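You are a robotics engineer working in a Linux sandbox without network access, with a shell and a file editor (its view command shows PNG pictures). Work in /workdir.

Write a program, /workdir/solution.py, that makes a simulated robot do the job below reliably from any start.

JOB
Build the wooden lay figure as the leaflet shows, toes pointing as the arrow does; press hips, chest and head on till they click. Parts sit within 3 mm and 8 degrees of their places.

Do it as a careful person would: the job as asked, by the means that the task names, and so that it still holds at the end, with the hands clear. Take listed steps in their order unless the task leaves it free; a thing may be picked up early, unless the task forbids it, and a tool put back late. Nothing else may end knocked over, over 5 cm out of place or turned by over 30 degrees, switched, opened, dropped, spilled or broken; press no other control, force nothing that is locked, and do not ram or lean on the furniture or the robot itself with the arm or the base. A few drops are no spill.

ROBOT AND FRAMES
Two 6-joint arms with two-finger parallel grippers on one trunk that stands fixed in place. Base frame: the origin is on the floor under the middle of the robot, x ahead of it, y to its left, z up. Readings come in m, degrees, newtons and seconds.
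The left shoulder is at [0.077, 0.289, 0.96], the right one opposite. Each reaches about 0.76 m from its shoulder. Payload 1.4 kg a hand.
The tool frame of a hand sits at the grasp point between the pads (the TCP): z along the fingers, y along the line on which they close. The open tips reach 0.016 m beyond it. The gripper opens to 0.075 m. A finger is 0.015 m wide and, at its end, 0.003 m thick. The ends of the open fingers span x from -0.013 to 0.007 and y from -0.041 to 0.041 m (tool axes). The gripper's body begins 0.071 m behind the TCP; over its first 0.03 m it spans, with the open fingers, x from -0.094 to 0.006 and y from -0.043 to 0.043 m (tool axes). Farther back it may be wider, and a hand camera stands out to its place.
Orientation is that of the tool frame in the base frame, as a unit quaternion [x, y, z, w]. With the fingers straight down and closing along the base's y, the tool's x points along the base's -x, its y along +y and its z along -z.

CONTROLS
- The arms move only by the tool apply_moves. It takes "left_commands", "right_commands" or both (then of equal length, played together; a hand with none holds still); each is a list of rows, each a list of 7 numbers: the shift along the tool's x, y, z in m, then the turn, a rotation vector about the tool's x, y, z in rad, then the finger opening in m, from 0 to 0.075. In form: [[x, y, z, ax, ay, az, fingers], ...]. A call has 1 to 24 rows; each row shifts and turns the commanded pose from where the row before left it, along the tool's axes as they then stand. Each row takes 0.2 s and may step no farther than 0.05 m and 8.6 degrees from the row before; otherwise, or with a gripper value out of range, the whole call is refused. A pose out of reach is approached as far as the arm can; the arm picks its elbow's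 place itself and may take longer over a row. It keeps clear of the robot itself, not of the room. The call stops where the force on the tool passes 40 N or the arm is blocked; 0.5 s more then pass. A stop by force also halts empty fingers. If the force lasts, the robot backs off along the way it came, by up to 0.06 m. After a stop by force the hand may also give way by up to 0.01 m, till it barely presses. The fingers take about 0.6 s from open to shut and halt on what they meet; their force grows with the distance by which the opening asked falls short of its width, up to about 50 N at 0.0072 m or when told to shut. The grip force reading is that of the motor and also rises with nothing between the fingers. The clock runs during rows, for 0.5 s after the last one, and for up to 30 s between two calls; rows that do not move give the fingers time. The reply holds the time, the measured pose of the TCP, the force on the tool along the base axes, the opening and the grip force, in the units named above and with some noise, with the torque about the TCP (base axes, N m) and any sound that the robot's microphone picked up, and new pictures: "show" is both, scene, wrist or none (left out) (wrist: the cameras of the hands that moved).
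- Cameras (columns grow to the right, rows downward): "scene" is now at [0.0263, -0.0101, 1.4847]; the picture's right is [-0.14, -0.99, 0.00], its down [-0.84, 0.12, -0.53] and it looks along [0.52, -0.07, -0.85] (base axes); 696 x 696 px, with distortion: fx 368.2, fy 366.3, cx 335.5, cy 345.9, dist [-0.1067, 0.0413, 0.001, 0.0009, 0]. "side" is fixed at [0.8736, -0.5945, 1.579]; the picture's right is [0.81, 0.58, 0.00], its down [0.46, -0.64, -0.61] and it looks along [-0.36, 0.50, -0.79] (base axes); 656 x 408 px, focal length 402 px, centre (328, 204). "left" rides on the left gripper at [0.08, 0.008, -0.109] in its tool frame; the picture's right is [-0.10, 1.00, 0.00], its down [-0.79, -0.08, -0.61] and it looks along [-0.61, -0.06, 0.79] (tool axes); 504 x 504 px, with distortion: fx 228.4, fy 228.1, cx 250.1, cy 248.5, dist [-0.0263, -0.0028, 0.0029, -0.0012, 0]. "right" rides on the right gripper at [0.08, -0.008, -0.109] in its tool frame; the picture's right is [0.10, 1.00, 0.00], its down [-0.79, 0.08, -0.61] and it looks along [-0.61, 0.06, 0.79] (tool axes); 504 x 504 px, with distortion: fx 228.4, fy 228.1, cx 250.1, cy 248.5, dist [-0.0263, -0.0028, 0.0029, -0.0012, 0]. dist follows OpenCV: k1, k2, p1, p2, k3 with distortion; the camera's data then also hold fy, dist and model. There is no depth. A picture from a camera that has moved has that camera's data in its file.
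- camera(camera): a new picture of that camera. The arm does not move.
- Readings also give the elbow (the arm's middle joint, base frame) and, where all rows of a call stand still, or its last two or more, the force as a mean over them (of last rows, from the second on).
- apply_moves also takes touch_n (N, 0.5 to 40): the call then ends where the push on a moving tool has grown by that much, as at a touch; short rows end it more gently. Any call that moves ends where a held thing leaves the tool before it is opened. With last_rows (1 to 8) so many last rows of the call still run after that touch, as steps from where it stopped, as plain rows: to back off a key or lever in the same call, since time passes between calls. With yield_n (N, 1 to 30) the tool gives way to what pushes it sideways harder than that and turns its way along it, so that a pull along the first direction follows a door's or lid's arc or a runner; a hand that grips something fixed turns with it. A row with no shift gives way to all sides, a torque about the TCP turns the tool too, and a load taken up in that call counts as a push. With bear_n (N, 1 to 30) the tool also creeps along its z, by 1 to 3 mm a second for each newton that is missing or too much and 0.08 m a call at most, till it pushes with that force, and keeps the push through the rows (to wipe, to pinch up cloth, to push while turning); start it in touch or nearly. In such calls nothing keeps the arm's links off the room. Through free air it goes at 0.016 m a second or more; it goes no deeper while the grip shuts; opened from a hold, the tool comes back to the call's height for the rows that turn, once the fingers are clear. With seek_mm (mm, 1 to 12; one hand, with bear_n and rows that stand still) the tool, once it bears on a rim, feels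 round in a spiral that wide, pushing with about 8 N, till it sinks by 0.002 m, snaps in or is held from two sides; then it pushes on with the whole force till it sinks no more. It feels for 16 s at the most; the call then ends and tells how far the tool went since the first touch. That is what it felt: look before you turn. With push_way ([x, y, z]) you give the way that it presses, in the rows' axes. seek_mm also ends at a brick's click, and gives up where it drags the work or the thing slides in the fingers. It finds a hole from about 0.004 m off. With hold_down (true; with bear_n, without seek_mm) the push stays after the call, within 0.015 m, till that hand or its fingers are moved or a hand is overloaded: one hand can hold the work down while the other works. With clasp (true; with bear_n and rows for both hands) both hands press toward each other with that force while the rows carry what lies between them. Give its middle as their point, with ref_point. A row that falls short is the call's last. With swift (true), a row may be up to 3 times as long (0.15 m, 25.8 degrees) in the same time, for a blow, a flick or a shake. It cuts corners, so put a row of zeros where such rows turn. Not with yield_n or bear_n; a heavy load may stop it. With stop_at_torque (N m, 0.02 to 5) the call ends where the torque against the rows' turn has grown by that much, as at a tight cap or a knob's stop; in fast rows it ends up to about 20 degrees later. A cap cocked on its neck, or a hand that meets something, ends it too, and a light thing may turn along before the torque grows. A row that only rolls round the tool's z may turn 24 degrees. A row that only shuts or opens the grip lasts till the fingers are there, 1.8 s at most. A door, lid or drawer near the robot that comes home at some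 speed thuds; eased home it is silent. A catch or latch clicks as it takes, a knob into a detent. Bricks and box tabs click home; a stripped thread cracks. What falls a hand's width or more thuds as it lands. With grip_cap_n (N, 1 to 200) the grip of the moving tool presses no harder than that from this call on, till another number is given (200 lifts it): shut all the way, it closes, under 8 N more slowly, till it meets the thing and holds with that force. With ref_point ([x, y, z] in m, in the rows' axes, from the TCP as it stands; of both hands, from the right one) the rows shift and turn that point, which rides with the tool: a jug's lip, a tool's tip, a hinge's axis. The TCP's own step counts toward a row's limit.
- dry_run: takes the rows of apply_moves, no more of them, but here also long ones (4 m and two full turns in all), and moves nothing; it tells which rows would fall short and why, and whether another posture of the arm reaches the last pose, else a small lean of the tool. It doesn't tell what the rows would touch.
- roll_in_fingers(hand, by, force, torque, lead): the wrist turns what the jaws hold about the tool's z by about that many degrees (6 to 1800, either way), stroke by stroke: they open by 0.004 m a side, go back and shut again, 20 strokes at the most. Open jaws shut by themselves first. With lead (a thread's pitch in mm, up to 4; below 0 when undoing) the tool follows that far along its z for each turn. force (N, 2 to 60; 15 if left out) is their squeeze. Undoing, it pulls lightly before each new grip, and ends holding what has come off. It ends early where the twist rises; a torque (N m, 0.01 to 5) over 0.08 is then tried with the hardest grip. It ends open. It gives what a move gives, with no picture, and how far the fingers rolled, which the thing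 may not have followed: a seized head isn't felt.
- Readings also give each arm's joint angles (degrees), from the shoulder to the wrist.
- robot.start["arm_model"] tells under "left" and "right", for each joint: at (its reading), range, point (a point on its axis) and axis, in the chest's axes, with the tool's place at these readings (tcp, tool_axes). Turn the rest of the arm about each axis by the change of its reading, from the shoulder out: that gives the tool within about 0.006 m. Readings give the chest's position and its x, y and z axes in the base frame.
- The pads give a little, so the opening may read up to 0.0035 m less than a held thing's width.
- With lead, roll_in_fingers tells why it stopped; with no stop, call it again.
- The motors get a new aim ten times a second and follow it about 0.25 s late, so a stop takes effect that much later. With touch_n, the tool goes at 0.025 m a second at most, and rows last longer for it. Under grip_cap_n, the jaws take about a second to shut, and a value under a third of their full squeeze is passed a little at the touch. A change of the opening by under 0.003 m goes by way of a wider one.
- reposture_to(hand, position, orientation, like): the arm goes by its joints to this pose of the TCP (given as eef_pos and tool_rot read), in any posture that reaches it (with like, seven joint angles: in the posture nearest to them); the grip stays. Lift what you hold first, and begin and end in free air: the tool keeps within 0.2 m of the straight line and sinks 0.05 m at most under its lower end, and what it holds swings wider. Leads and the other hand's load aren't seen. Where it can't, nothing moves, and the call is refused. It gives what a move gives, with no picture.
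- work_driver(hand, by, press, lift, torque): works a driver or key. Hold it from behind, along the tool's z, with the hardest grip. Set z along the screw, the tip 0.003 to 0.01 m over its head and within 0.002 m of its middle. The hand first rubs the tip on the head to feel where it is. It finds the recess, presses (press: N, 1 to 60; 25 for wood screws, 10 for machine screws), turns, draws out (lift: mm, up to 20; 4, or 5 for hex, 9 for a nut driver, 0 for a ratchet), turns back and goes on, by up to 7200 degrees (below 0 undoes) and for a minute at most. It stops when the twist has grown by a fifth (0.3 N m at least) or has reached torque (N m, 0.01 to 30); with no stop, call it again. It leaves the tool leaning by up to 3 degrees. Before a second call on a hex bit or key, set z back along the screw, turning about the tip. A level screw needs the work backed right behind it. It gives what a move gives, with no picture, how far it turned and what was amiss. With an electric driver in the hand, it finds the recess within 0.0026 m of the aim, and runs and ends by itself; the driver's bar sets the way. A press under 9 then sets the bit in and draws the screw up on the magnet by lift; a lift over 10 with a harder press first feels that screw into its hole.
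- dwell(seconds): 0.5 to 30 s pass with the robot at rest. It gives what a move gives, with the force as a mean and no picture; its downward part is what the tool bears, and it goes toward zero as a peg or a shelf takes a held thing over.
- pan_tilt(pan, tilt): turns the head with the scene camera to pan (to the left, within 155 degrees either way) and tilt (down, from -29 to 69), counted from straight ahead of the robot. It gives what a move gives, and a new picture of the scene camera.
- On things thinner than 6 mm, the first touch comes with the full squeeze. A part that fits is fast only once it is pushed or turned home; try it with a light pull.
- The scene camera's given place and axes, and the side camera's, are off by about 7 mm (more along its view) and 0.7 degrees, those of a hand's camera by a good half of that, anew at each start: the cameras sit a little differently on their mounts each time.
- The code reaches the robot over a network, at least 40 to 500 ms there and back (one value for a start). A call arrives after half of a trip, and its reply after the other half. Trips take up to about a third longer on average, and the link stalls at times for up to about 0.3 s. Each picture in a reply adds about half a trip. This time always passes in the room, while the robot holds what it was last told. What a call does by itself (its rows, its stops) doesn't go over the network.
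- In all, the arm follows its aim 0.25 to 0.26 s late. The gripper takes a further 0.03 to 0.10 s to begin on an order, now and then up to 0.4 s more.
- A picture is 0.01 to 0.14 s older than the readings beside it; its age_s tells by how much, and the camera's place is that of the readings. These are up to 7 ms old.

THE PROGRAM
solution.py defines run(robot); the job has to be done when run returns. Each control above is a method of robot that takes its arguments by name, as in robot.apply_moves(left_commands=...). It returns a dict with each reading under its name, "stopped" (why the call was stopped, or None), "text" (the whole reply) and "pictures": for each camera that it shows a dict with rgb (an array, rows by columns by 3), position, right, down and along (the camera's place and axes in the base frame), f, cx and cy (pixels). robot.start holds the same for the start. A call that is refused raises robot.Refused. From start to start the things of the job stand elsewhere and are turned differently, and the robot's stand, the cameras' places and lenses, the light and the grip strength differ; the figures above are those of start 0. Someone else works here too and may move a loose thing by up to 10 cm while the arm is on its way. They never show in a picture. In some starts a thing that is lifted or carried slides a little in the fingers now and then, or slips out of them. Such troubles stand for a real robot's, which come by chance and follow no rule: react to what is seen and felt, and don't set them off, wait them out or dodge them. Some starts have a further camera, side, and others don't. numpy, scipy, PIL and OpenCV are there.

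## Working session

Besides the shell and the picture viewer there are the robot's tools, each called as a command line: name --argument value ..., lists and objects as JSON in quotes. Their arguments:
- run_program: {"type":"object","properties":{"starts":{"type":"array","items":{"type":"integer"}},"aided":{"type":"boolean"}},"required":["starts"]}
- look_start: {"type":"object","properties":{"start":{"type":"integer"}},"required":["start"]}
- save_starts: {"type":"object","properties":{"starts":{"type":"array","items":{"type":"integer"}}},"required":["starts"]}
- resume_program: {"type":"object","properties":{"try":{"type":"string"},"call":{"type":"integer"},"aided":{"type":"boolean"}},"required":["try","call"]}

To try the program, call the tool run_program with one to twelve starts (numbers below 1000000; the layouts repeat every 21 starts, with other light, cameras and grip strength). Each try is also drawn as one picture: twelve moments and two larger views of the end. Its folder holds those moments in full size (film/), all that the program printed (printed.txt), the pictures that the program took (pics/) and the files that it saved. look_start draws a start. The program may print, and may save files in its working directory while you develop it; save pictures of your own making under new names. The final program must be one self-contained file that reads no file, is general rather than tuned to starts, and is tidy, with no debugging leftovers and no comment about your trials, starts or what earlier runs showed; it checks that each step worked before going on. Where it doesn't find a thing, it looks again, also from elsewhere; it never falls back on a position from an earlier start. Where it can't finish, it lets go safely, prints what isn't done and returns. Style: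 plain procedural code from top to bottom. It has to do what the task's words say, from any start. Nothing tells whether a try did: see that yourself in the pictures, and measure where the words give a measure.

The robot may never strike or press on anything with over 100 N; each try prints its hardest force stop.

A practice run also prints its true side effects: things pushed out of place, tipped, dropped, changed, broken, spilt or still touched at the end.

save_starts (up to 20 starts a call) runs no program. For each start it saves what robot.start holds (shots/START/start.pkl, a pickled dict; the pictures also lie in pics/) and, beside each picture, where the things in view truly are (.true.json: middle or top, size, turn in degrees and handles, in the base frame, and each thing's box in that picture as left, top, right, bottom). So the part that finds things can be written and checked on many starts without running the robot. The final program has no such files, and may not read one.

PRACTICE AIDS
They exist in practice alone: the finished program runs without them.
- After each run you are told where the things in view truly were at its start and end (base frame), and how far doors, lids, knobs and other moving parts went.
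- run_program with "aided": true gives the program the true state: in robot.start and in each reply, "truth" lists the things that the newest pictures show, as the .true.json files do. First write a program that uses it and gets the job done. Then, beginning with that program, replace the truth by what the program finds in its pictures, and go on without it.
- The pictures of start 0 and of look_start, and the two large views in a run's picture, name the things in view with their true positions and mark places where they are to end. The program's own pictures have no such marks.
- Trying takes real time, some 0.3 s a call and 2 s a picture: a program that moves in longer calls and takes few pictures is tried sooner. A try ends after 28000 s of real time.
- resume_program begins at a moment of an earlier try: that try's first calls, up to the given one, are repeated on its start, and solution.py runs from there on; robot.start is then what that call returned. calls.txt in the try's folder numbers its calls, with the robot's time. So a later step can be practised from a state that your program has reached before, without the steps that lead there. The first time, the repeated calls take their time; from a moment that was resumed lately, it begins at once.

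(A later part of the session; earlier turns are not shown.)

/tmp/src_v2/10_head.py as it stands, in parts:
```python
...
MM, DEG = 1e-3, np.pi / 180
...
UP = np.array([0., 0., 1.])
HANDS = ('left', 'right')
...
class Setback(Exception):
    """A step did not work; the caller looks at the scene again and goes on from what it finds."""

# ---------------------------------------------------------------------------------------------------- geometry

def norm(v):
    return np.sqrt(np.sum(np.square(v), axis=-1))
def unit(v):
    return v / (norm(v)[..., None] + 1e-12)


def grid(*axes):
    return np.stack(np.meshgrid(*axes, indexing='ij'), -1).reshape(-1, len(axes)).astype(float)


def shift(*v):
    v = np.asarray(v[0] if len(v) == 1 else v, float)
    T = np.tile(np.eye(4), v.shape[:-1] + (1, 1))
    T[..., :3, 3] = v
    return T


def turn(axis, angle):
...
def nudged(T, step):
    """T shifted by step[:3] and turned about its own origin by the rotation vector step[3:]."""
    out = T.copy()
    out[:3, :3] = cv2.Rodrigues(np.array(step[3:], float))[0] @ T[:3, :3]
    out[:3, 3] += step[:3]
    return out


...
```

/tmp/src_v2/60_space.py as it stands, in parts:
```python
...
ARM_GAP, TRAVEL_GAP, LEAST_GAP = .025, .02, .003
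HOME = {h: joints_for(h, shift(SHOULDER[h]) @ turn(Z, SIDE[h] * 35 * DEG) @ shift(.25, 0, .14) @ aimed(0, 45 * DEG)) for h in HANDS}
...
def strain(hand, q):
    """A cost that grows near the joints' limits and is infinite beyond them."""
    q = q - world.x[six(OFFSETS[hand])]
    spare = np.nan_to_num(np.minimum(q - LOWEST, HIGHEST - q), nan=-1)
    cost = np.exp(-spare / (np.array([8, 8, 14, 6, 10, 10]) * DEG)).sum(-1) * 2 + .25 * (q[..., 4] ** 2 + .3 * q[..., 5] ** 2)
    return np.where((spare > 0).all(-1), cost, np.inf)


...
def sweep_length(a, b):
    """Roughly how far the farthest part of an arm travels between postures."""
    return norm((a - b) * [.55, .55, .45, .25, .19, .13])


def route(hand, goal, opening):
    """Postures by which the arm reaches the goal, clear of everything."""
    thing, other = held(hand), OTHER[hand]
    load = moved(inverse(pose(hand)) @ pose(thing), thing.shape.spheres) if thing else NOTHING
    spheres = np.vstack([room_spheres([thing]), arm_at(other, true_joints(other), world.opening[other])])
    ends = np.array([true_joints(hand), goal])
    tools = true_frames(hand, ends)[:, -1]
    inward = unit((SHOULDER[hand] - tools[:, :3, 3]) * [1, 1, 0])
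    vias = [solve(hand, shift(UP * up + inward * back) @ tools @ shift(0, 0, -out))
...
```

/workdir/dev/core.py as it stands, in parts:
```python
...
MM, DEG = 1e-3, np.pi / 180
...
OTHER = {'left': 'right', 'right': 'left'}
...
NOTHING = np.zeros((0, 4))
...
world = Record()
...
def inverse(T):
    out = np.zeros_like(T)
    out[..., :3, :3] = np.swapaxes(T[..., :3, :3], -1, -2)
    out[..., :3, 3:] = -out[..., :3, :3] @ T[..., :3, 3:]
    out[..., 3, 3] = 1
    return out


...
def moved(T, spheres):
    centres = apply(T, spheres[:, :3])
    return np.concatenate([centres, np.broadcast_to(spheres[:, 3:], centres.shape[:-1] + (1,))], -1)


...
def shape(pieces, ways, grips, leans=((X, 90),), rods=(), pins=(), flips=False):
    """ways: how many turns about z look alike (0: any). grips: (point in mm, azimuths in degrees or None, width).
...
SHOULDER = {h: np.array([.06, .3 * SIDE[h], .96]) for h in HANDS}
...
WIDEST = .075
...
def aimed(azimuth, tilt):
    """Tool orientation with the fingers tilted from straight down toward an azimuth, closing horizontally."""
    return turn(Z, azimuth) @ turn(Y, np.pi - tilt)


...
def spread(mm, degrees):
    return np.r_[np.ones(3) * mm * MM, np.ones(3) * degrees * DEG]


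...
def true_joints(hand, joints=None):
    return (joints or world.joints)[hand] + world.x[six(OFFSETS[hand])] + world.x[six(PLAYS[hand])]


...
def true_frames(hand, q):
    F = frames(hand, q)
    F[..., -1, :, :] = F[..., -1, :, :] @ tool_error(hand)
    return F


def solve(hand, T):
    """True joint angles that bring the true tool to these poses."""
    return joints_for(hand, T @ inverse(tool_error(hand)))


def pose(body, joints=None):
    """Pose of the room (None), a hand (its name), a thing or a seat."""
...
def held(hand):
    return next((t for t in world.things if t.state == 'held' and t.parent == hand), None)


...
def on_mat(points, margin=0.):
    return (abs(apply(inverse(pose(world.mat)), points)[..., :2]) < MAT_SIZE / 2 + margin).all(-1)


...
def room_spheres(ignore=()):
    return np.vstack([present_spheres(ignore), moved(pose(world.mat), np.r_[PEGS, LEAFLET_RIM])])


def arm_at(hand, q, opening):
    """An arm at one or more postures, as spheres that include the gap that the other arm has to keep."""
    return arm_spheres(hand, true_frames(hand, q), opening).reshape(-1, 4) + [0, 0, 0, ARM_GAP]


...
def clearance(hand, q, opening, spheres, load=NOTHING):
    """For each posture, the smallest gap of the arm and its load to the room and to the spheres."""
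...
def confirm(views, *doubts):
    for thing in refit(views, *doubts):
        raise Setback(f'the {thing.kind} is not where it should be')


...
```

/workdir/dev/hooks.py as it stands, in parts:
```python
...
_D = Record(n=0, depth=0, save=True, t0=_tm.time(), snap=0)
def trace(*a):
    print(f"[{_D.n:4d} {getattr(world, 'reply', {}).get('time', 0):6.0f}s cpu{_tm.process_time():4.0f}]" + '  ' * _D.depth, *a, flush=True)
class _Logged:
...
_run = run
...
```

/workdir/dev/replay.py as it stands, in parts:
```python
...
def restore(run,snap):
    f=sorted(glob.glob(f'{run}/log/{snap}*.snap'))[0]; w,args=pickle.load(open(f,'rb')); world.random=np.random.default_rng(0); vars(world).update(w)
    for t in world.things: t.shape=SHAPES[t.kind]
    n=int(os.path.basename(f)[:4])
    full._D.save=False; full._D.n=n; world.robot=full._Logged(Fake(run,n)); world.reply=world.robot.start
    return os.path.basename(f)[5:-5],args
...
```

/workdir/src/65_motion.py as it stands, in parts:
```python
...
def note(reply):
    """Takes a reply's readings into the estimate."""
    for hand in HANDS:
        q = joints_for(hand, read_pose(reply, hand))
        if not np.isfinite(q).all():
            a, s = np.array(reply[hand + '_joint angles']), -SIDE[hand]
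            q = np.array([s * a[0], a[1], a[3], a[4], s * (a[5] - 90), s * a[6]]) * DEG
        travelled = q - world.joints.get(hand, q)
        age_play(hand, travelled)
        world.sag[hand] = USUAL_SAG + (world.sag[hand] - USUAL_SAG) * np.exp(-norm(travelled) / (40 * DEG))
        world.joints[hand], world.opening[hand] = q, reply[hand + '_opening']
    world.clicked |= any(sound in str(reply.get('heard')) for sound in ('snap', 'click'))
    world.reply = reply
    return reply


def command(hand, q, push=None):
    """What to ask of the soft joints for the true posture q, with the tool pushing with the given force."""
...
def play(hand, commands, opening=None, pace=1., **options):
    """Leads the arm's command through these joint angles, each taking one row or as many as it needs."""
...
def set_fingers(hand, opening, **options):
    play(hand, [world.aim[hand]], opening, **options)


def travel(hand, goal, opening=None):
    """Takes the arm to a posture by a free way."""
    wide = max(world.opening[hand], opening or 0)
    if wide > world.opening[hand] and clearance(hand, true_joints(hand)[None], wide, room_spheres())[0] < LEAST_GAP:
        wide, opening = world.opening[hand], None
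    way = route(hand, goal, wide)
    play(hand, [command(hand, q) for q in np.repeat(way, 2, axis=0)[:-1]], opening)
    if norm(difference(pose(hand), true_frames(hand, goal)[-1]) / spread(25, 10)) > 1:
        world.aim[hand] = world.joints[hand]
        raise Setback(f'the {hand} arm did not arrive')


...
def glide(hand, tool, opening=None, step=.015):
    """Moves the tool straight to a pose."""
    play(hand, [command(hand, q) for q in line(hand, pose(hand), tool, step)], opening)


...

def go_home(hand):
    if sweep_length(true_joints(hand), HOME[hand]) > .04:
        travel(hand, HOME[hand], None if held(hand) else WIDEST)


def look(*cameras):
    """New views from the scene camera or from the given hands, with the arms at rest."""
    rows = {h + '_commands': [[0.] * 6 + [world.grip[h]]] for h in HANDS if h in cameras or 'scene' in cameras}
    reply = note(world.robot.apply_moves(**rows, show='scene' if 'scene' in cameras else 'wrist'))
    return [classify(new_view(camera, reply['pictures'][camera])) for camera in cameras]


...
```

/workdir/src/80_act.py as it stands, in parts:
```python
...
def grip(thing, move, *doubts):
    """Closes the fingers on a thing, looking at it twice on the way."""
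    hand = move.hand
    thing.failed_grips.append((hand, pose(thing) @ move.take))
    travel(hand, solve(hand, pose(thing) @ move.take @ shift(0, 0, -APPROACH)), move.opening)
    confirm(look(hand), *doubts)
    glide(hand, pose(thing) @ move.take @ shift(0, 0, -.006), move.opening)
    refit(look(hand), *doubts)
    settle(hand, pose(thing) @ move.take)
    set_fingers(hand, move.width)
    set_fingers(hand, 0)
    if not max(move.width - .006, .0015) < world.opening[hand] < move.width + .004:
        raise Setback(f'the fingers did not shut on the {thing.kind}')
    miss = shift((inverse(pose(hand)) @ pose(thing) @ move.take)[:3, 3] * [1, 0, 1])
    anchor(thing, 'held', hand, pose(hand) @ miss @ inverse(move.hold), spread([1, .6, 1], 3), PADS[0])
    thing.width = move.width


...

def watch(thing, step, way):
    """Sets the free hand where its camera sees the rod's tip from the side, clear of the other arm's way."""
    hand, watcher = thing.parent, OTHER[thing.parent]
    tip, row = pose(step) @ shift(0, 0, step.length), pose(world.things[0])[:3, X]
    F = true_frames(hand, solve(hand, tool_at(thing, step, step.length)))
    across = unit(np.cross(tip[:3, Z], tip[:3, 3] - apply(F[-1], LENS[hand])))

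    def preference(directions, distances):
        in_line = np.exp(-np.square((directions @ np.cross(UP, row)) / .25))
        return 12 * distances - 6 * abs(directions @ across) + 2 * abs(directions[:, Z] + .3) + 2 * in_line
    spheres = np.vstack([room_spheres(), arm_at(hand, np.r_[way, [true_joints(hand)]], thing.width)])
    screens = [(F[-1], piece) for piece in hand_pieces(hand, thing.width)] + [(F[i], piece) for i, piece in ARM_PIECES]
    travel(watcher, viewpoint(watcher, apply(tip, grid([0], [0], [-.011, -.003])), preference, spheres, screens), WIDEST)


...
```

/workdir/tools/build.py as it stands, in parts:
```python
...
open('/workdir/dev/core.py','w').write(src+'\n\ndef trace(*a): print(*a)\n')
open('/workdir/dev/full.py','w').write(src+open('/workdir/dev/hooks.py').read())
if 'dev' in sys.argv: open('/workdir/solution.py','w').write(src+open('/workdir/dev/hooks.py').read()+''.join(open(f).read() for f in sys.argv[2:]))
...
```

run_program --starts '[4,5,15,0,9]' --aided true

```text
start 4: the program ran to its end; ended at 141 s after 70 calls; force stops 0; side effects: none; picture: runs/012_start4/film.png
truly, at the start (base frame, m): figure stand middle [0.459, 0.073, 0.82], turned 74.0 degrees; waist ball middle [0.411, -0.097, 0.746], turned 137.0 degrees; wooden foot middle [0.537, 0.434, 0.745], turned -142.0 degrees; wooden shin middle [0.563, 0.289, 0.763], turned -63.0 degrees; knee ball middle [0.629, 0.289, 0.746], turned -112.0 degrees; wooden thigh middle [0.451, 0.247, 0.766], turned -4.0 degrees; wooden upper arm middle [0.504, -0.277, 0.76], turned 117.0 degrees; wooden forearm middle [0.474, -0.096, 0.756], turned 98.0 degrees; wooden hand middle [0.406, -0.266, 0.753], turned -75.0 degrees; wooden foot middle [0.35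, 0.101, 0.745], turned -159.0 degrees; wooden shin middle [0.426, 0.431, 0.763], turned 138.0 degrees; knee ball middle [0.589, 0.112, 0.746], turned 59.0 degrees; wooden thigh middle [0.596, 0.156, 0.766], turned -170.0 degrees; wooden upper arm middle [0.539, -0.457, 0.751], turned -54.0 degrees; wooden forearm middle [0.411, -0.37, 0.756], turned 164.0 degrees; wooden hand middle [0.367, -0.233, 0.753], turned -165.0 degrees
truly, at the end (base frame, m): figure stand middle [0.423, 0.012, 0.82], turned 89.0 degrees; waist ball middle [0.411, -0.097, 0.746], turned 137.0 degrees; wooden foot middle [0.537, 0.434, 0.745], turned -142.0 degrees; wooden shin middle [0.563, 0.289, 0.763], turned -63.0 degrees; knee ball middle [0.629, 0.289, 0.746], turned -112.0 degrees; wooden thigh middle [0.451, 0.247, 0.766], turned -4.0 degrees; wooden upper arm middle [0.504, -0.277, 0.76], turned 117.0 degrees; wooden forearm middle [0.474, -0.096, 0.756], turned 98.0 degrees; wooden hand middle [0.406, -0.266, 0.753], turned -75.0 degrees; wooden foot middle [0.432, -0.006, 0.765], turned 88.0 degrees; wooden shin middle [0.426, 0.431, 0.763], turned 138.0 degrees; knee ball middle [0.589, 0.112, 0.746], turned 59.0 degrees; wooden thigh middle [0.596, 0.156, 0.766], turned -170.0 degrees; wooden upper arm middle [0.539, -0.457, 0.751], turned -54.0 degrees; wooden forearm middle [0.411, -0.37, 0.756], turned 164.0 degrees; wooden hand middle [0.367, -0.233, 0.753], turned -165.0 degrees
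and@[0.451, 0.081, 0.763] lean1 
[  37     73s cpu  16]       fit l stand 70/0.97 open 3.1
[  43     81s cpu  17]       fit l stand 70/0.84
[  43     81s cpu  19] pick foot@[0.346, 0.096, 0.739] lean0 right cost 7.9 tilt 22
[  46     94s cpu  20]     fit r foot 41/1.00
[  48     96s cpu  20]     fit r foot 46/0.76
[  49    100s cpu  21]       settle [0.11 1.98 3.82]
[  50    102s cpu  21]       settle [ 0.36 -0.84  1.68]
[  51    105s cpu  21]       settle [2.14 0.35 0.6 ]
[  52    107s cpu  21]       settle [0.48 0.72 0.81]
[  56    112s cpu  21]     fit r foot 28/0.96 open 14.9
[  56    112s cpu  21] thread foot@[0.345, 0.094, 0.763] lean3 foot seat [0.418, -0.001, 0.759]
[  59    122s cpu  22]     fit l+r foot 52/0.88 stand 70/1.00 open 14.7
[  59    122s cpu  22]   mouth [ 3.4   4.3  28.24]
[  60    126s cpu  22]       settle [ 1.13 -1.01  0.21]
[  61    128s cpu  22]       settle [-0.31 -0.47  0.14]
[  62    129s cpu  22]     fit l+r foot 51/0.88 stand 78/0.91 open 14.7
[  62    129s cpu  22]   mouth [-0.98  0.48  4.42]
[  64    134s cpu  23]     fit l+r foot 52/0.81 stand 82/0.87 open 14.7
[  64    134s cpu  23]   mouth [ 0.15 -0.43 -6.04]
[  65    136s cpu  23]     lower 106.96129395691136 [  0.46  -0.99 112.4 ] [-0.3, 0.6, 0.6]
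[  66    137s cpu  23]     lower 100.0 [  0.09  -1.3  104.28] [-3.5, -4.0, -1.2]
[  70    141s cpu  23]     fit l+r foot 53/0.85 stand 76/0.86
[  70    141s cpu  24]   seated foot [ 1.95 -0.  ] False
[  70    141s cpu  24] pick foot@[0.53, 0.434, 0.739] lean0 left cost 8.7 tilt 15
[  70    141s cpu  25]   SETBACK the right arm has no free way
Traceback (most recent call last):
  File "solution.py", line 1746, in run
    try: _run(_Logged(robot))
         ~~~~^^^^^^^^^^^^^^^^
  File "solution.py", line 1665, in run
    build()
    ~~~~~^^
  File "solution.py", line 1672, in build
    pick(thing, move)
    ~~~~^^^^^^^^^^^^^
  File "solution.py", line 1722, in g
    try: return f(*a, **k)
                ~^^^^^^^^^
  File "solution.py", line 1455, in pick
    go_home(OTHER[hand])
    ~~~~~~~^^^^^^^^^^^^^
  File "solution.py", line 1112, in go_home
    travel(hand, HOME[hand], None if held(hand) else WIDEST)
    ~~~~~~^^^^^^^^^^^^^^^^^^^^^^^^^^^^^^^^^^^^^^^^^^^^^^^^^^
  File "solution.py", line 1079, in travel
    way = route(hand, goal, wide)
  File "solution.py", line 997, in route
    raise Setback(f'the {hand} arm has no free way')
<run_path>.Setback: the right arm has no free way
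[  70    141s cpu  25] end; real 193 MB 209

start 5: the program ran to its end; ended at 80 s after 37 calls; force stops 0; side effects: none; picture: runs/012_start5/film.png
truly, at the start (base frame, m): figure stand middle [0.485, 0.029, 0.82], turned -90.0 degrees; waist ball middle [0.532, -0.351, 0.746], turned 179.0 degrees; wooden foot middle [0.543, 0.254, 0.745], turned -79.0 degrees; wooden shin middle [0.578, 0.314, 0.763], turned 178.0 degrees; knee ball middle [0.38, 0.015, 0.746], turned -175.0 degrees; wooden thigh middle [0.414, 0.421, 0.766], turned 19.0 degrees; wooden upper arm middle [0.419, 0.12, 0.76], turned 82.0 degrees; wooden forearm middle [0.528, 0.127, 0.756], turned 102.0 degrees; wooden hand middle [0.321, -0.36, 0.753], turned 163.0 degrees; wooden foot middle [0.325, 0.112, 0.745], turned -27.0 degrees; wooden shin middle [0.572, 0.081, 0.763], turned -75.0 degrees; knee ball middle [0.52, 0.423, 0.746], turned 94.0 degrees; wooden thigh middle [0.584, 0.163, 0.766], turned -25.0 degrees; wooden upper arm middle [0.499, -0.271, 0.76], turned 131.0 degrees; wooden forearm middle [0.597, -0.009, 0.756], turned -7.0 degrees; wooden hand middle [0.647, -0.426, 0.745], turned -82.0 degrees
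truly, at the end (base frame, m): figure stand middle [0.485, 0.029, 0.82], turned -90.0 degrees; waist ball middle [0.532, -0.351, 0.746], turned 179.0 degrees; wooden foot middle [0.583, 0.141, 0.747], turned -53.0 degrees; wooden shin middle [0.578, 0.314, 0.763], turned 178.0 degrees; knee ball middle [0.38, 0.015, 0.746], turned -175.0 degrees; wooden thigh middle [0.414, 0.421, 0.766], turned 19.0 degrees; wooden upper arm middle [0.419, 0.12, 0.76], turned 82.0 degrees; wooden forearm middle [0.528, 0.127, 0.756], turned 102.0 degrees; wooden hand middle [0.321, -0.36, 0.753], turned 163.0 degrees; wooden foot middle [0.325, 0.112, 0.745], turned -27.0 degrees; wooden shin middle [0.572, 0.081, 0.763], turned -75.0 degrees; knee ball middle [0.52, 0.423, 0.746], turned 94.0 degrees; wooden thigh middle [0.584, 0.163, 0.766], turned -25.0 degrees; wooden upper arm middle [0.499, -0.271, 0.76], turned 131.0 degrees; wooden forearm middle [0.597, -0.009, 0.756], turned -7.0 degrees; wooden hand middle [0.647, -0.426, 0.745], turned -82.0 degrees
  18] stand@[0.488, 0.023, 0.739] lean0 hips@[0.596, -0.286, 0.739] lean0 waist@[0.529, -0.361, 0.741] lean37 chest@[0.3, -0.211, 0.739] lean0 head@[0.659, -0.118, 0.739] lean0 foot@[0.557, 0.248, 0.739] lean0 shin@[0.585, 0.305, 0.739] lean0 knee@[0.382, 0.018, 0.747] lean91 thigh@[0.589, 0.154, 0.739] lean0 upper arm@[0.496, -0.277, 0.739] lean0 forearm@[0.599, -0.018, 0.739] lean0 hand@[0.316, -0.363, 0.739] lean0 foot@[0.333, 0.116, 0.739] lean0 shin@[0.575, 0.073, 0.739] lean0 knee@[0.536, 0.415, 0.746] lean89 thigh@[0.423, 0.416, 0.739] lean0 upper arm@[0.423, 0.115, 0.739] lean0 forearm@[0.532, 0.12, 0.739] lean0 hand@[0.641, -0.434, 0.73] lean0
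[  26     45s cpu  18] left [-1.55 -0.55  1.05 -2.91 -1.47 -0.13] [ 0.15  0.45 -3.05]
[  26     45s cpu  18] right [-0.55  0.37  0.18  0.44  0.38 -2.14] [ 1.12 -0.3  -2.28]
[  26     45s cpu  18] pick foot@[0.557, 0.248, 0.739] lean0 left cost 4.2 tilt 49
[  28     64s cpu  18]     fit l foot 35/1.00
[  30     66s cpu  19]     fit l foot 44/0.73
[  31     70s cpu  19]       settle [ 0.05  0.09 -0.32]
[  35     74s cpu  19]     fit l foot 24/1.00 open 15.2
[  35     74s cpu  19] thread foot@[0.544, 0.249, 0.768] lean2 foot seat [0.488, 0.041, 0.759]
[  37     78s cpu  19]       [] stopped in row 8 (left hand): the held thing left the tool; the commanded pose is now the measured one
[  37     80s cpu  19]   SETBACK the left arm was stopped: stopped in row 8 (left hand): the held thing left the tool; the commanded pose is now the measured one
Traceback (most recent call last):
  File "solution.py", line 1746, in run
    try: _run(_Logged(robot))
         ~~~~^^^^^^^^^^^^^^^^
  File "solution.py", line 1665, in run
    build()
    ~~~~~^^
  File "solution.py", line 1676, in build
    thread(thing, step)
    ~~~~~~^^^^^^^^^^^^^
  File "solution.py", line 1722, in g
    try: return f(*a, **k)
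                ~^^^^^^^^^
  File "solution.py", line 1592, in thread
    travel(hand, way[0])
    ~~~~~~^^^^^^^^^^^^^^
  File "solution.py", line 1080, in travel
    play(hand, [command(hand, q) for q in np.repeat(way, 2, axis=0)[:-1]], opening)
    ~~~~^^^^^^^^^^^^^^^^^^^^^^^^^^^^^^^^^^^^^^^^^^^^^^^^^^^^^^^^^^^^^^^^^^^^^^^^^^^
  File "solution.py", line 1066, in play
    raise Setback(f'the {hand} arm was stopped: {reply["stopped"]}')
<run_path>.Setback: the left arm was stopped: stopped in row 8 (left hand): the held thing left the tool; the commanded pose is now the measured one
[  37     80s cpu  19] end; real 96 MB 210

start 15: the program ran to its end; ended at 417 s after 197 calls; force stops 0; side effects: none; picture: runs/012_start15/film.png
truly, at the start (base frame, m): figure stand middle [0.594, -0.015, 0.82], turned -91.0 degrees; waist ball middle [0.562, -0.406, 0.746], turned -110.0 degrees; wooden foot middle [0.595, 0.192, 0.745], turned 150.0 degrees; wooden shin middle [0.492, 0.404, 0.763], turned -52.0 degrees; knee ball middle [0.472, 0.036, 0.746], turned 164.0 degrees; wooden thigh middle [0.425, 0.185, 0.766], turned -155.0 degrees; wooden upper arm middle [0.694, -0.393, 0.76], turned -81.0 degrees; wooden forearm middle [0.584, -0.159, 0.756], turned 127.0 degrees; wooden hand middle [0.468, -0.403, 0.753], turned -117.0 degrees; wooden foot middle [0.437, 0.388, 0.745], turned -23.0 degrees; wooden shin middle [0.406, 0.028, 0.763], turned -180.0 degrees; knee ball middle [0.607, 0.073, 0.746], turned 26.0 degrees; wooden thigh middle [0.5, 0.191, 0.766], turned -98.0 degrees; wooden upper arm middle [0.399, -0.181, 0.76], turned -8.0 degrees; wooden forearm middle [0.623, -0.177, 0.756], turned 164.0 degrees; wooden hand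 middle [0.559, -0.098, 0.753], turned -4.0 degrees
truly, at the end (base frame, m): figure stand middle [0.486, -0.037, 0.82], turned -91.0 degrees; waist ball middle [0.562, -0.406, 0.746], turned -110.0 degrees; wooden foot middle [0.477, -0.019, 0.765], turned -91.0 degrees; wooden shin middle [0.486, -0.02, 0.796], turned -94.0 degrees; knee ball middle [0.486, -0.02, 0.828], turned -144.0 degrees; wooden thigh middle [0.425, 0.185, 0.766], turned -155.0 degrees; wooden upper arm middle [0.694, -0.393, 0.76], turned -81.0 degrees; wooden forearm middle [0.584, -0.159, 0.756], turned 127.0 degrees; wooden hand middle [0.468, -0.403, 0.753], turned -117.0 degrees; wooden foot middle [0.476, -0.055, 0.765], turned -90.0 degrees; wooden shin middle [0.485, -0.056, 0.796], turned 162.0 degrees; knee ball middle [0.607, 0.073, 0.746], turned 26.0 degrees; wooden thigh middle [0.5, 0.191, 0.766], turned -98.0 degrees; wooden upper arm middle [0.399, -0.181, 0.76], turned -8.0 degrees; wooden forearm middle [0.623, -0.177, 0.756], turned 164.0 degrees; wooden hand middle [0.559, -0.098, 0.753], turned -4.0 degrees
.038, 0.739] lean0 left cost 3.0 tilt 30
[ 171    363s cpu  33]     fit l knee 16/0.62
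[ 173    366s cpu  33]     fit l knee 20/0.30
[ 174    370s cpu  33]       settle [-1.25 -0.91  1.24]
[ 175    372s cpu  33]       settle [ 2.21 -0.37  2.34]
[ 176    375s cpu  33]       settle [-0.34 -0.06 -0.41]
[ 180    380s cpu  34]     fit l knee 28/0.29 open 16.1
[ 180    380s cpu  34] thread knee@[0.48, 0.038, 0.764] lean0 knee seat [0.494, -0.017, 0.821]
[ 183    387s cpu  34]     fit l+r knee 18/1.00 stand 105/0.96 open 16.1
[ 183    387s cpu  34]   mouth [-2.28 -1.   28.4 ]
[ 184    391s cpu  34]       settle [-0.07 -0.94  4.05]
[ 185    394s cpu  34]       settle [-0.91  0.71 -1.05]
[ 186    396s cpu  34]       settle [-0.52  0.18 -0.48]
[ 187    397s cpu  35]     fit l+r knee 16/1.00 stand 120/0.88 open 16.1
[ 187    397s cpu  35]   mouth [ 0.07 -0.74  3.78]
[ 189    403s cpu  35]     fit l+r knee 19/1.00 stand 120/0.91 open 16.1
[ 189    403s cpu  35]   mouth [ 0.03 -0.16 -9.92]
[ 190    405s cpu  35]     lower 40.88402683331474 [ 0.61  0.3  46.01] [-3.2, 2.1, -0.4]
[ 191    406s cpu  35]     lower 16.009944556391293 [ 0.31  0.72 21.15] [1.8, -0.7, 1.2]
[ 192    408s cpu  35]     lower 2.0 [0.27 0.83 6.97] [-0.4, -0.1, 0.9]
[ 196    413s cpu  36]     fit l+r knee 20/1.00 stand 114/0.95
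[ 196    413s cpu  36]   seated knee [-0.72  0.  ] False
[ 196    413s cpu  36] pick knee@[0.615, 0.076, 0.739] lean0 left cost 3.4 tilt 49
[ 197    417s cpu  37]   SETBACK the left arm has no free way
Traceback (most recent call last):
  File "solution.py", line 1746, in run
    try: _run(_Logged(robot))
         ~~~~^^^^^^^^^^^^^^^^
  File "solution.py", line 1665, in run
    build()
    ~~~~~^^
  File "solution.py", line 1672, in build
    pick(thing, move)
    ~~~~^^^^^^^^^^^^^
  File "solution.py", line 1722, in g
    try: return f(*a, **k)
                ~^^^^^^^^^
  File "solution.py", line 1456, in pick
    grip(thing, move, (thing, ON_TABLE))
    ~~~~^^^^^^^^^^^^^^^^^^^^^^^^^^^^^^^^
  File "solution.py", line 1439, in grip
    travel(hand, solve(hand, pose(thing) @ move.take @ shift(0, 0, -APPROACH)), move.opening)
    ~~~~~~^^^^^^^^^^^^^^^^^^^^^^^^^^^^^^^^^^^^^^^^^^^^^^^^^^^^^^^^^^^^^^^^^^^^^^^^^^^^^^^^^^^
  File "solution.py", line 1079, in travel
    way = route(hand, goal, wide)
  File "solution.py", line 997, in route
    raise Setback(f'the {hand} arm has no free way')
<run_path>.Setback: the left arm has no free way
[ 197    417s cpu  37] end; real 502 MB 209

start 0: the program ran to its end; ended at 94 s after 44 calls; force stops 0; side effects: none; picture: runs/012_start0/film.png
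truly, at the start (base frame, m): figure stand middle [0.558, 0.063, 0.82], turned 174.0 degrees; waist ball middle [0.474, -0.109, 0.746], turned 147.0 degrees; wooden foot middle [0.448, 0.022, 0.745], turned -137.0 degrees; wooden shin middle [0.455, 0.082, 0.763], turned 85.0 degrees; knee ball middle [0.453, -0.067, 0.746], turned 142.0 degrees; wooden thigh middle [0.462, 0.282, 0.766], turned -128.0 degrees; wooden upper arm middle [0.402, -0.265, 0.76], turned 102.0 degrees; wooden forearm middle [0.68, -0.273, 0.756], turned 101.0 degrees; wooden hand middle [0.734, -0.27, 0.753], turned -39.0 degrees; wooden foot middle [0.625, -0.253, 0.745], turned -4.0 degrees; wooden shin middle [0.697, -0.132, 0.763], turned 93.0 degrees; knee ball middle [0.388, -0.069, 0.746], turned 2.0 degrees; wooden thigh middle [0.468, 0.19, 0.766], turned 153.0 degrees; wooden upper arm middle [0.405, -0.353, 0.76], turned 118.0 degrees; wooden forearm middle [0.412, -0.099, 0.756], turned 77.0 degrees; wooden hand middle [0.754, -0.302, 0.753], turned 118.0 degrees
truly, at the end (base frame, m): figure stand middle [0.538, -0.024, 0.82], turned 88.0 degrees; waist ball middle [0.474, -0.109, 0.746], turned 147.0 degrees; wooden foot middle [0.448, 0.022, 0.745], turned -137.0 degrees; wooden shin middle [0.455, 0.082, 0.763], turned 85.0 degrees; knee ball middle [0.453, -0.067, 0.746], turned 142.0 degrees; wooden thigh middle [0.462, 0.282, 0.766], turned -128.0 degrees; wooden upper arm middle [0.402, -0.265, 0.76], turned 102.0 degrees; wooden forearm middle [0.68, -0.273, 0.756], turned 101.0 degrees; wooden hand middle [0.734, -0.27, 0.753], turned -39.0 degrees; wooden foot middle [0.625, -0.253, 0.745], turned -4.0 degrees; wooden shin middle [0.697, -0.132, 0.763],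 turned 93.0 degrees; knee ball middle [0.388, -0.069, 0.746], turned 2.0 degrees; wooden thigh middle [0.468, 0.19, 0.766], turned 153.0 degrees; wooden upper arm middle [0.405, -0.353, 0.76], turned 118.0 degrees; wooden forearm middle [0.412, -0.099, 0.756], turned 77.0 degrees; wooden hand middle [0.754, -0.302, 0.753], turned 118.0 degrees
, -0.172, 0.739] lean0 waist@[0.478, -0.099, 0.74] lean21 chest@[0.553, -0.489, 0.732] lean0 head@[0.546, -0.409, 0.738] lean0 foot@[0.63, -0.231, 0.739] lean0 shin@[0.699, -0.118, 0.739] lean0 knee@[0.454, -0.057, 0.739] lean0 thigh@[0.457, 0.291, 0.739] lean0 upper arm@[0.407, -0.255, 0.739] lean0 forearm@[0.412, -0.345, 0.739] lean0 hand@[0.759, -0.287, 0.739] lean0 foot@[0.454, 0.026, 0.739] lean0 shin@[0.453, 0.091, 0.739] lean0 knee@[0.389, -0.06, 0.739] lean0 thigh@[0.465, 0.2, 0.739] lean0 upper arm LOST forearm@[0.684, -0.259, 0.739] lean0 hand@[0.738, -0.254, 0.739] lean0
[  26     45s cpu  16] left [ 0.98  0.85  0.09  1.7  -0.45  3.68] [-0.73  0.1  -2.56]
[  26     45s cpu  16] right [ 0.95 -1.01  0.09 -1.32  0.07  1.03] [4.25 2.26 3.92]
[  26     45s cpu  16] place_stand
[  26     45s cpu  16]   stand to [ 0.54 -0.02  0.74] 0.15229706397056028 0.8731309864111517
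[  26     45s cpu  16]   pick stand@[0.557, 0.074, 0.739] lean0 left cost 0.9 tilt 45
[  28     64s cpu  17]       fit l stand 61/0.89
[  30     66s cpu  17]       fit l stand 51/0.96
[  31     69s cpu  17]         settle [0.53 0.34 1.12]
[  35     74s cpu  17]       fit l stand 49/0.96 open 3.2
[  35     74s cpu  17]   put_down stand@[0.55, 0.077, 0.757] lean1 
[  37     78s cpu  17]       fit l stand 48/0.96 open 3.2
[  43     87s cpu  18]       fit l stand 56/0.96
[  43     87s cpu  21] pick foot@[0.454, 0.026, 0.739] lean0 right cost 9.0 tilt 38
[  44     94s cpu  23]   SETBACK the right arm has no free way
Traceback (most recent call last):
  File "solution.py", line 1746, in run
    try: _run(_Logged(robot))
         ~~~~^^^^^^^^^^^^^^^^
  File "solution.py", line 1665, in run
    build()
    ~~~~~^^
  File "solution.py", line 1672, in build
    pick(thing, move)
    ~~~~^^^^^^^^^^^^^
  File "solution.py", line 1722, in g
    try: return f(*a, **k)
                ~^^^^^^^^^
  File "solution.py", line 1456, in pick
    grip(thing, move, (thing, ON_TABLE))
    ~~~~^^^^^^^^^^^^^^^^^^^^^^^^^^^^^^^^
  File "solution.py", line 1439, in grip
    travel(hand, solve(hand, pose(thing) @ move.take @ shift(0, 0, -APPROACH)), move.opening)
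    ~~~~~~^^^^^^^^^^^^^^^^^^^^^^^^^^^^^^^^^^^^^^^^^^^^^^^^^^^^^^^^^^^^^^^^^^^^^^^^^^^^^^^^^^^
  File "solution.py", line 1079, in travel
    way = route(hand, goal, wide)
  File "solution.py", line 997, in route
    raise Setback(f'the {hand} arm has no free way')
<run_path>.Setback: the right arm has no free way
[  44     94s cpu  23] end; real 121 MB 209

start 9: the program ran to its end; ended at 134 s after 57 calls; force stops 0; side effects: lf foot1 is still touched; picture: runs/012_start9/film.png
truly, at the start (base frame, m): figure stand middle [0.499, 0.048, 0.82], turned -172.0 degrees; waist ball middle [0.326, -0.368, 0.746], turned -107.0 degrees; wooden foot middle [0.348, -0.017, 0.745], turned 179.0 degrees; wooden shin middle [0.56, 0.196, 0.763], turned 52.0 degrees; knee ball middle [0.378, 0.195, 0.746], turned 43.0 degrees; wooden thigh middle [0.543, 0.336, 0.766], turned -105.0 degrees; wooden upper arm middle [0.365, 0.081, 0.76], turned -66.0 degrees; wooden forearm middle [0.446, -0.328, 0.756], turned -170.0 degrees; wooden hand middle [0.47, -0.447, 0.745], turned -160.0 degrees; wooden foot middle [0.333, 0.314, 0.745], turned -51.0 degrees; wooden shin middle [0.507, 0.148, 0.763], turned -111.0 degrees; knee ball middle [0.551, 0.413, 0.746], turned -5.0 degrees; wooden thigh middle [0.595, 0.296, 0.766], turned 106.0 degrees; wooden upper arm middle [0.537, -0.167, 0.76], turned 28.0 degrees; wooden forearm middle [0.355, -0.122, 0.756], turned -143.0 degrees; wooden hand middle [0.633, -0.092, 0.753], turned 81.0 degrees
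truly, at the end (base frame, m): figure stand middle [0.447, 0.008, 0.82], turned -88.0 degrees; waist ball middle [0.326, -0.368, 0.746], turned -107.0 degrees; wooden foot middle [0.348, -0.017, 0.745], turned 179.0 degrees; wooden shin middle [0.56, 0.196, 0.763], turned 52.0 degrees; wooden thigh middle [0.543, 0.336, 0.766], turned -105.0 degrees; wooden upper arm middle [0.365, 0.081, 0.76], turned -66.0 degrees; wooden forearm middle [0.446, -0.328, 0.756], turned -170.0 degrees; wooden hand middle [0.47, -0.447, 0.745], turned -160.0 degrees; wooden foot middle [0.331, 0.311, 0.771], turned -29.0 degrees; wooden shin middle [0.507, 0.148, 0.763], turned -111.0 degrees; knee ball middle [0.551, 0.413, 0.746], turned -5.0 degrees; wooden thigh middle [0.595, 0.296, 0.766], turned 106.0 degrees; wooden upper arm middle [0.537, -0.167, 0.76], turned 28.0 degrees; wooden forearm middle [0.355, -0.122, 0.756], turned -143.0 degrees; wooden hand middle [0.633, -0.092, 0.753], turned 81.0 degrees; hip block middle [0.662, -0.146, 0.767], turned -19.0 degrees
9] lean0 forearm@[0.434, -0.343, 0.739] lean0 hand@[0.631, -0.115, 0.739] lean0 foot@[0.35, 0.311, 0.746] lean81 shin@[0.515, 0.129, 0.739] lean0 knee@[0.564, 0.395, 0.746] lean89 thigh@[0.608, 0.274, 0.739] lean0 upper arm@[0.532, -0.186, 0.739] lean0 forearm@[0.352, -0.133, 0.739] lean0 hand@[0.453, -0.464, 0.73] lean0
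[  26     50s cpu  17] left [-1.88 -0.76  0.84 -4.09  0.3  -1.54] [ 0.11 -0.95 -1.41]
[  26     50s cpu  17] right [-2.99  0.38  0.01  3.09 -0.71  1.66] [0.14 0.67 0.3 ]
[  26     50s cpu  17] place_stand
[  26     50s cpu  18]   stand to [ 0.45 -0.    0.74] 0.049152624606356714 0.8581036043242272
[  26     50s cpu  18]   pick stand@[0.502, 0.03, 0.739] lean0 right cost 0.9 tilt 38
[  28     71s cpu  18]       fit r stand 70/0.93
[  30     73s cpu  19]       fit r stand 70/0.91
[  31     77s cpu  19]         settle [ 1.38 -0.07  3.41]
[  32     80s cpu  19]         settle [-0.69  0.51  0.5 ]
[  36     85s cpu  19]       fit r stand 70/0.97 open 3.3
[  36     85s cpu  19]   put_down stand@[0.496, 0.024, 0.757] lean1 
[  38     90s cpu  19]       fit r stand 70/0.99 open 3.3
[  44     99s cpu  19]       fit r stand 70/0.83
[  44     99s cpu  20] pick foot@[0.354, 0.31, 0.739] lean0 right cost 3.8 tilt 55
[  46    105s cpu  20]     fit r foot 36/1.00
[  48    108s cpu  20]     fit r foot 40/0.53
[  49    112s cpu  20]       settle [1.45 1.63 5.09]
[  50    114s cpu  20]       settle [-0.73 -0.52  0.98]
[  51    117s cpu  20]       settle [0.69 0.82 1.54]
[  52    120s cpu  21]       settle [0.46 0.57 1.43]
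[  56    129s cpu  21]     fit r foot 23/0.87 open 14.3
[  56    129s cpu  21] thread foot@[0.353, 0.309, 0.767] lean9 foot seat [0.449, -0.025, 0.759]
[  57    134s cpu  21]   SETBACK the right arm has no free way
Traceback (most recent call last):
  File "solution.py", line 1746, in run
    try: _run(_Logged(robot))
         ~~~~^^^^^^^^^^^^^^^^
  File "solution.py", line 1665, in run
    build()
    ~~~~~^^
  File "solution.py", line 1676, in build
    thread(thing, step)
    ~~~~~~^^^^^^^^^^^^^
  File "solution.py", line 1722, in g
    try: return f(*a, **k)
                ~^^^^^^^^^
  File "solution.py", line 1592, in thread
    travel(hand, way[0])
    ~~~~~~^^^^^^^^^^^^^^
  File "solution.py", line 1079, in travel
    way = route(hand, goal, wide)
  File "solution.py", line 997, in route
    raise Setback(f'the {hand} arm has no free way')
<run_path>.Setback: the right arm has no free way
[  57    134s cpu  21] end; real 171 MB 208
```

```bash
cd /workdir && cat > dev/t30.py <<'EOF'
import sys,time; sys.path.insert(0,'/workdir/dev')
from replay import *
os.chdir('/tmp/rp')
_r=full.route
def route2(hand,goal,opening):
    t=time.time()
    try: w=_r(hand,goal,opening); print('   route',hand,len(w),round(time.time()-t,2)); return w
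    except Setback as e:
        thing,other=held(hand),OTHER[hand]; load=moved(inverse(pose(hand))@pose(thing),thing.shape.spheres) if thing else NOTHING
        ends=np.array([true_joints(hand),goal])
        print('FAIL',hand,round(time.time()-t,2),'ends',ends/DEG,'\n gaps room',clearance(hand,ends,opening,room_spheres([thing]),load)*1e3,'arm',clearance(hand,ends,opening,arm_at(other,true_joints(other),world.opening[other]),load)*1e3,'none',clearance(hand,ends,opening,NOTHING,load)*1e3, 'tools',true_frames(hand,ends)[:,-1,:3,3]*100,'other',pose(other)[:3,3]*100, 'open',opening); raise SystemExit
full.route=route2
for run,snap in [('4','0070_pick'),('15','0196_pick'),('0','0043_pick'),('9','0056_thread')]:
    print(run); name,args=restore(f'/workdir/runs/012_start{run}',snap)
    try: getattr(full,name)(*args)
    except SystemExit: pass
EOF
python dev/t30.py 2>&1 | cut -c1-260
```

```text
4
[  70    141s cpu   1] pick foot@[0.53, 0.434, 0.739] lean0 left cost 8.7 tilt 15
FAIL right 0.2 ends [[ 43.06  35.31  72.99  55.88  16.28  41.02]
 [-35.   -30.51 107.52  57.99  -0.    -0.  ]] 
 gaps room [10.39 50.  ] arm [50. 50.] none [50. 50.] tools [[ 40.59  -0.04  91.6 ]
 [ 26.33 -44.15 110.13]] other [33.69 20.7  99.04] open 0.0257
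15
[ 196    413s cpu   1] pick knee@[0.615, 0.076, 0.739] lean0 left cost 3.4 tilt 49
   route right 1 0.01
FAIL left 0.24 ends [[-35.52  40.32  74.48  36.18   3.97   9.74]
 [-23.01  44.6  100.78 -15.05  -3.04  -2.61]] 
 gaps room [13.96 12.35] arm [50.   39.73] none [50.   39.73] tools [[47.86 -0.38 88.15]
 [56.78  9.19 79.14]] other [ 26.34 -44.41 109.84] open 0.037000000000000005
0
[  43     87s cpu   1] pick foot@[0.454, 0.026, 0.739] lean0 right cost 9.0 tilt 38
   route left 1 0.02
FAIL right 1.52 ends [[-33.99 -31.74 107.62  56.67   0.07   1.02]
 [ 28.18  57.36  61.22  57.29 -37.93 -83.37]] 
 gaps room [50.   -0.35] arm [50.   47.43] none [50.   47.43] tools [[ 27.   -43.82 110.18]
 [ 46.51  -0.69  80.04]] other [ 26.65  44.31 110.24] open 0.0749
9
[  56    129s cpu   3] thread foot@[0.353, 0.309, 0.767] lean9 foot seat [0.449, -0.025, 0.759]
   route left 1 0.02
FAIL right 0.36 ends [[ 66.24  67.77  60.26  -2.84   8.3    5.89]
 [ 47.29  13.07 120.17  -9.85  38.04  21.83]] 
 gaps room [23.4  21.75] arm [23.4  25.28] none [23.4 50. ] tools [[34.51 30.01 78.3 ]
 [43.48 -2.52 94.1 ]] other [46.42 11.42 95.15] open 0.0142
```

```bash
cd /workdir && python - <<'EOF'
def sub(f, a, b):
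    s=open(f).read(); assert s.count(a)==1, (f,a,s.count(a)); open(f,'w').write(s.replace(a,b))
s=open('src/60_space.py').read()
s=s[:s.index('def route(')]+'''def by_ways(hand, ends, count):
    """Postures that a way between two others may pass through: some regular ones and so many at random."""
    tools = true_frames(hand, ends)[:, -1]
    inward = unit((SHOULDER[hand] - tools[:, :3, 3]) * [1, 1, 0])
    poses = [shift(UP * up + inward * back) @ tools @ shift(0, 0, -out)
             for up, back, out in grid([0, .05, .12, .2], [0, .1], [0, .06])[1:]]
    poses += [shift(SHOULDER[hand]) @ turn(Z, swing * DEG) @ shift(r, 0, z) @ aimed(0, 45 * DEG)[None]
              for swing, r, z in grid(np.arange(-60, 61, 20), [.26, .38], [-.03, .08, .2])]
    steps = (world.random.normal(size=(count, 6)) + np.r_[UP, 0, 0, 0]) * spread(90, 20) * np.linspace(.2, 1, count)[:, None]
    poses += [[nudged(tool, step) for tool in tools] for step in steps]
    vias = np.vstack([solve(hand, np.vstack(poses)), HOME[hand]])
    return vias[np.isfinite(strain(hand, vias))]


def route(hand, goal, opening):
    """Postures by which the arm reaches the goal, as clear of everything as may be."""
    thing, other = held(hand), OTHER[hand]
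    load = moved(inverse(pose(hand)) @ pose(thing), thing.shape.spheres) if thing else NOTHING
    spheres = np.vstack([room_spheres([thing]), arm_at(other, true_joints(other), world.opening[other])])
    ends = np.array([true_joints(hand), goal])
    end_gaps = clearance(hand, ends, opening, spheres, load)
    for gap, growth, count in (TRAVEL_GAP, .2, 0), (.015, .1, 25), (.01, .03, 60), (.006, 0, 90):
        vias = by_ways(hand, ends, count)
        nodes = np.r_[ends, vias[clearance(hand, vias, opening, spheres, load) > gap / 2]]
        off_mat = ~on_mat(true_frames(hand, nodes)[:, -1, :3, 3]) * (.3 if thing else 0)
        lengths = sweep_length(nodes[:, None], nodes) + .05 + off_mat + off_mat[:, None]
        checked = set()
        for _ in range(250):
            total, before = dijkstra(lengths, indices=0, return_predecessors=True)
            if not np.isfinite(total[1]):
                break
            path = [1]
            while path[0]:
                path.insert(0, before[path[0]])
            for a, b in [edge for edge in zip(path, path[1:]) if edge not in checked]:
                q = np.linspace(nodes[a], nodes[b], int(sweep_length(nodes[a], nodes[b]) / .012) + 2)
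                wanted = np.minimum((end_gaps + growth * sweep_length(q[:, None], ends)).min(1) - 2 * MM, gap)
                if (clearance(hand, q, opening, spheres, load) < wanted).any():
                    lengths[a, b] = lengths[b, a] = np.inf
                    break
                checked.add((a, b))
            else:
                return nodes[path[1:]]
    raise Setback(f'the {hand} arm has no free way')
'''
open('src/60_space.py','w').write(s)
sub('src/65_motion.py','''    wide = max(world.opening[hand], opening or 0)
    if wide > world.opening[hand] and clearance(hand, true_joints(hand)[None], wide, room_spheres())[0] < LEAST_GAP:
        wide, opening = world.opening[hand], None
    way = route(hand, goal, wide)
    play(hand, [command(hand, q) for q in np.repeat(way, 2, axis=0)[:-1]], opening)
''','''    if opening and clearance(hand, true_joints(hand)[None], opening, room_spheres())[0] < 2 * LEAST_GAP:
        opening = None
    way = route(hand, goal, opening or world.opening[hand])
    play(hand, [world.aim[hand]] + [command(hand, q) for q in np.repeat(way, 2, axis=0)[:-1]], opening)
''')
sub('src/65_motion.py','''def go_home(hand):
    if sweep_length(true_joints(hand), HOME[hand]) > .04:
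        travel(hand, HOME[hand], None if held(hand) else WIDEST)
''','''def go_home(*hands):
    """Takes the arms out of the way; the other arm goes first if it bars the way."""
    for hand in hands:
        for mover in hand, OTHER[hand], hand:
            if sweep_length(true_joints(hand), HOME[hand]) > .04:
                with suppress(Setback if mover == hand and sweep_length(true_joints(OTHER[hand]), HOME[OTHER[hand]]) > .04 else ()):
                    travel(mover, HOME[mover], None if held(mover) else WIDEST)
''')
sub('src/65_motion.py','''        for mover in hand, OTHER[hand], hand:
            if sweep_length(true_joints(hand), HOME[hand]) > .04:
                with suppress(Setback if mover == hand and sweep_length(true_joints(OTHER[hand]), HOME[OTHER[hand]]) > .04 else ()):
                    travel(mover, HOME[mover], None if held(mover) else WIDEST)
''','''        if sweep_length(true_joints(hand), HOME[hand]) > .04:
            try:
                travel(hand, HOME[hand], None if held(hand) else WIDEST)
            except NoWay:
                for mover in OTHER[hand], hand:
                    travel(mover, HOME[mover], None if held(mover) else WIDEST)
''')
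sub('src/60_space.py',"raise Setback(f'the {hand} arm has no free way')","raise NoWay(f'the {hand} arm has no free way')")
sub('src/10_head.py','''

# ---------------------------------------------------------------------------------------------------- geometry''','''

class NoWay(Setback):
    """An arm has no way to go where it should; nothing has moved."""


# ---------------------------------------------------------------------------------------------------- geometry''')
sub('src/80_act.py','''    watch(thing, step, way)
    travel(hand, way[0])
''','''    travel(hand, way[0])
    watch(thing, step, way)
''')
sub('src/80_act.py','arm_at(hand, np.r_[way, [true_joints(hand)]], thing.width)','arm_at(hand, way, thing.width)')
sub('src/80_act.py','''    for hand in HANDS:
        go_home(hand)
''','''    go_home(*HANDS)
''')
sub('src/80_act.py','''    confirm(look(hand), *doubts)
    glide(hand, pose(thing) @ move.take @ shift(0, 0, -.006), move.opening)
''','''    if abs(world.grip[hand] - move.opening) > MM:
        set_fingers(hand, move.opening)
    confirm(look(hand), *doubts)
    glide(hand, pose(thing) @ move.take @ shift(0, 0, -.006))
''')
sub('dev/hooks.py','''*a, flush=True)''','''*a, flush=True, file=_D.out)''')
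sub('dev/hooks.py','''snap=0)''','''snap=0, out=_sys.stdout)''')
sub('dev/hooks.py','''    try: _run(_Logged(robot))
    except Exception: _tb.print_exc(file=_sys.stdout)
''','''    if _D.save: _os.makedirs('log', exist_ok=True); _D.out = open('log/trace.txt', 'w')
    try: _run(_Logged(robot))
    except Exception as e: _tb.print_exc(file=_D.out); print('EXC', repr(e)[:150])
''')
EOF
python tools/build.py; python dev/t30.py 2>&1 | cut -c1-160 | grep -v "fit\|settle"; python tools/show.py 3 1 230,130,530,430 012_start15:171,173,180
```

```text
4
[  70    141s cpu   1] pick foot@[0.53, 0.434, 0.739] lean0 left cost 8.7 tilt 15
   route right 2 0.34
15
[ 196    413s cpu   2] pick knee@[0.615, 0.076, 0.739] lean0 left cost 3.4 tilt 49
   route right 1 0.02
   route left 2 0.5
0
[  43     87s cpu   2] pick foot@[0.454, 0.026, 0.739] lean0 right cost 9.0 tilt 38
   route left 1 0.02
   route right 2 0.05
9
[  56    129s cpu   2] thread foot@[0.353, 0.309, 0.767] lean9 foot seat [0.449, -0.025, 0.759]
   route right 2 0.05
   route left 2 0.03
```

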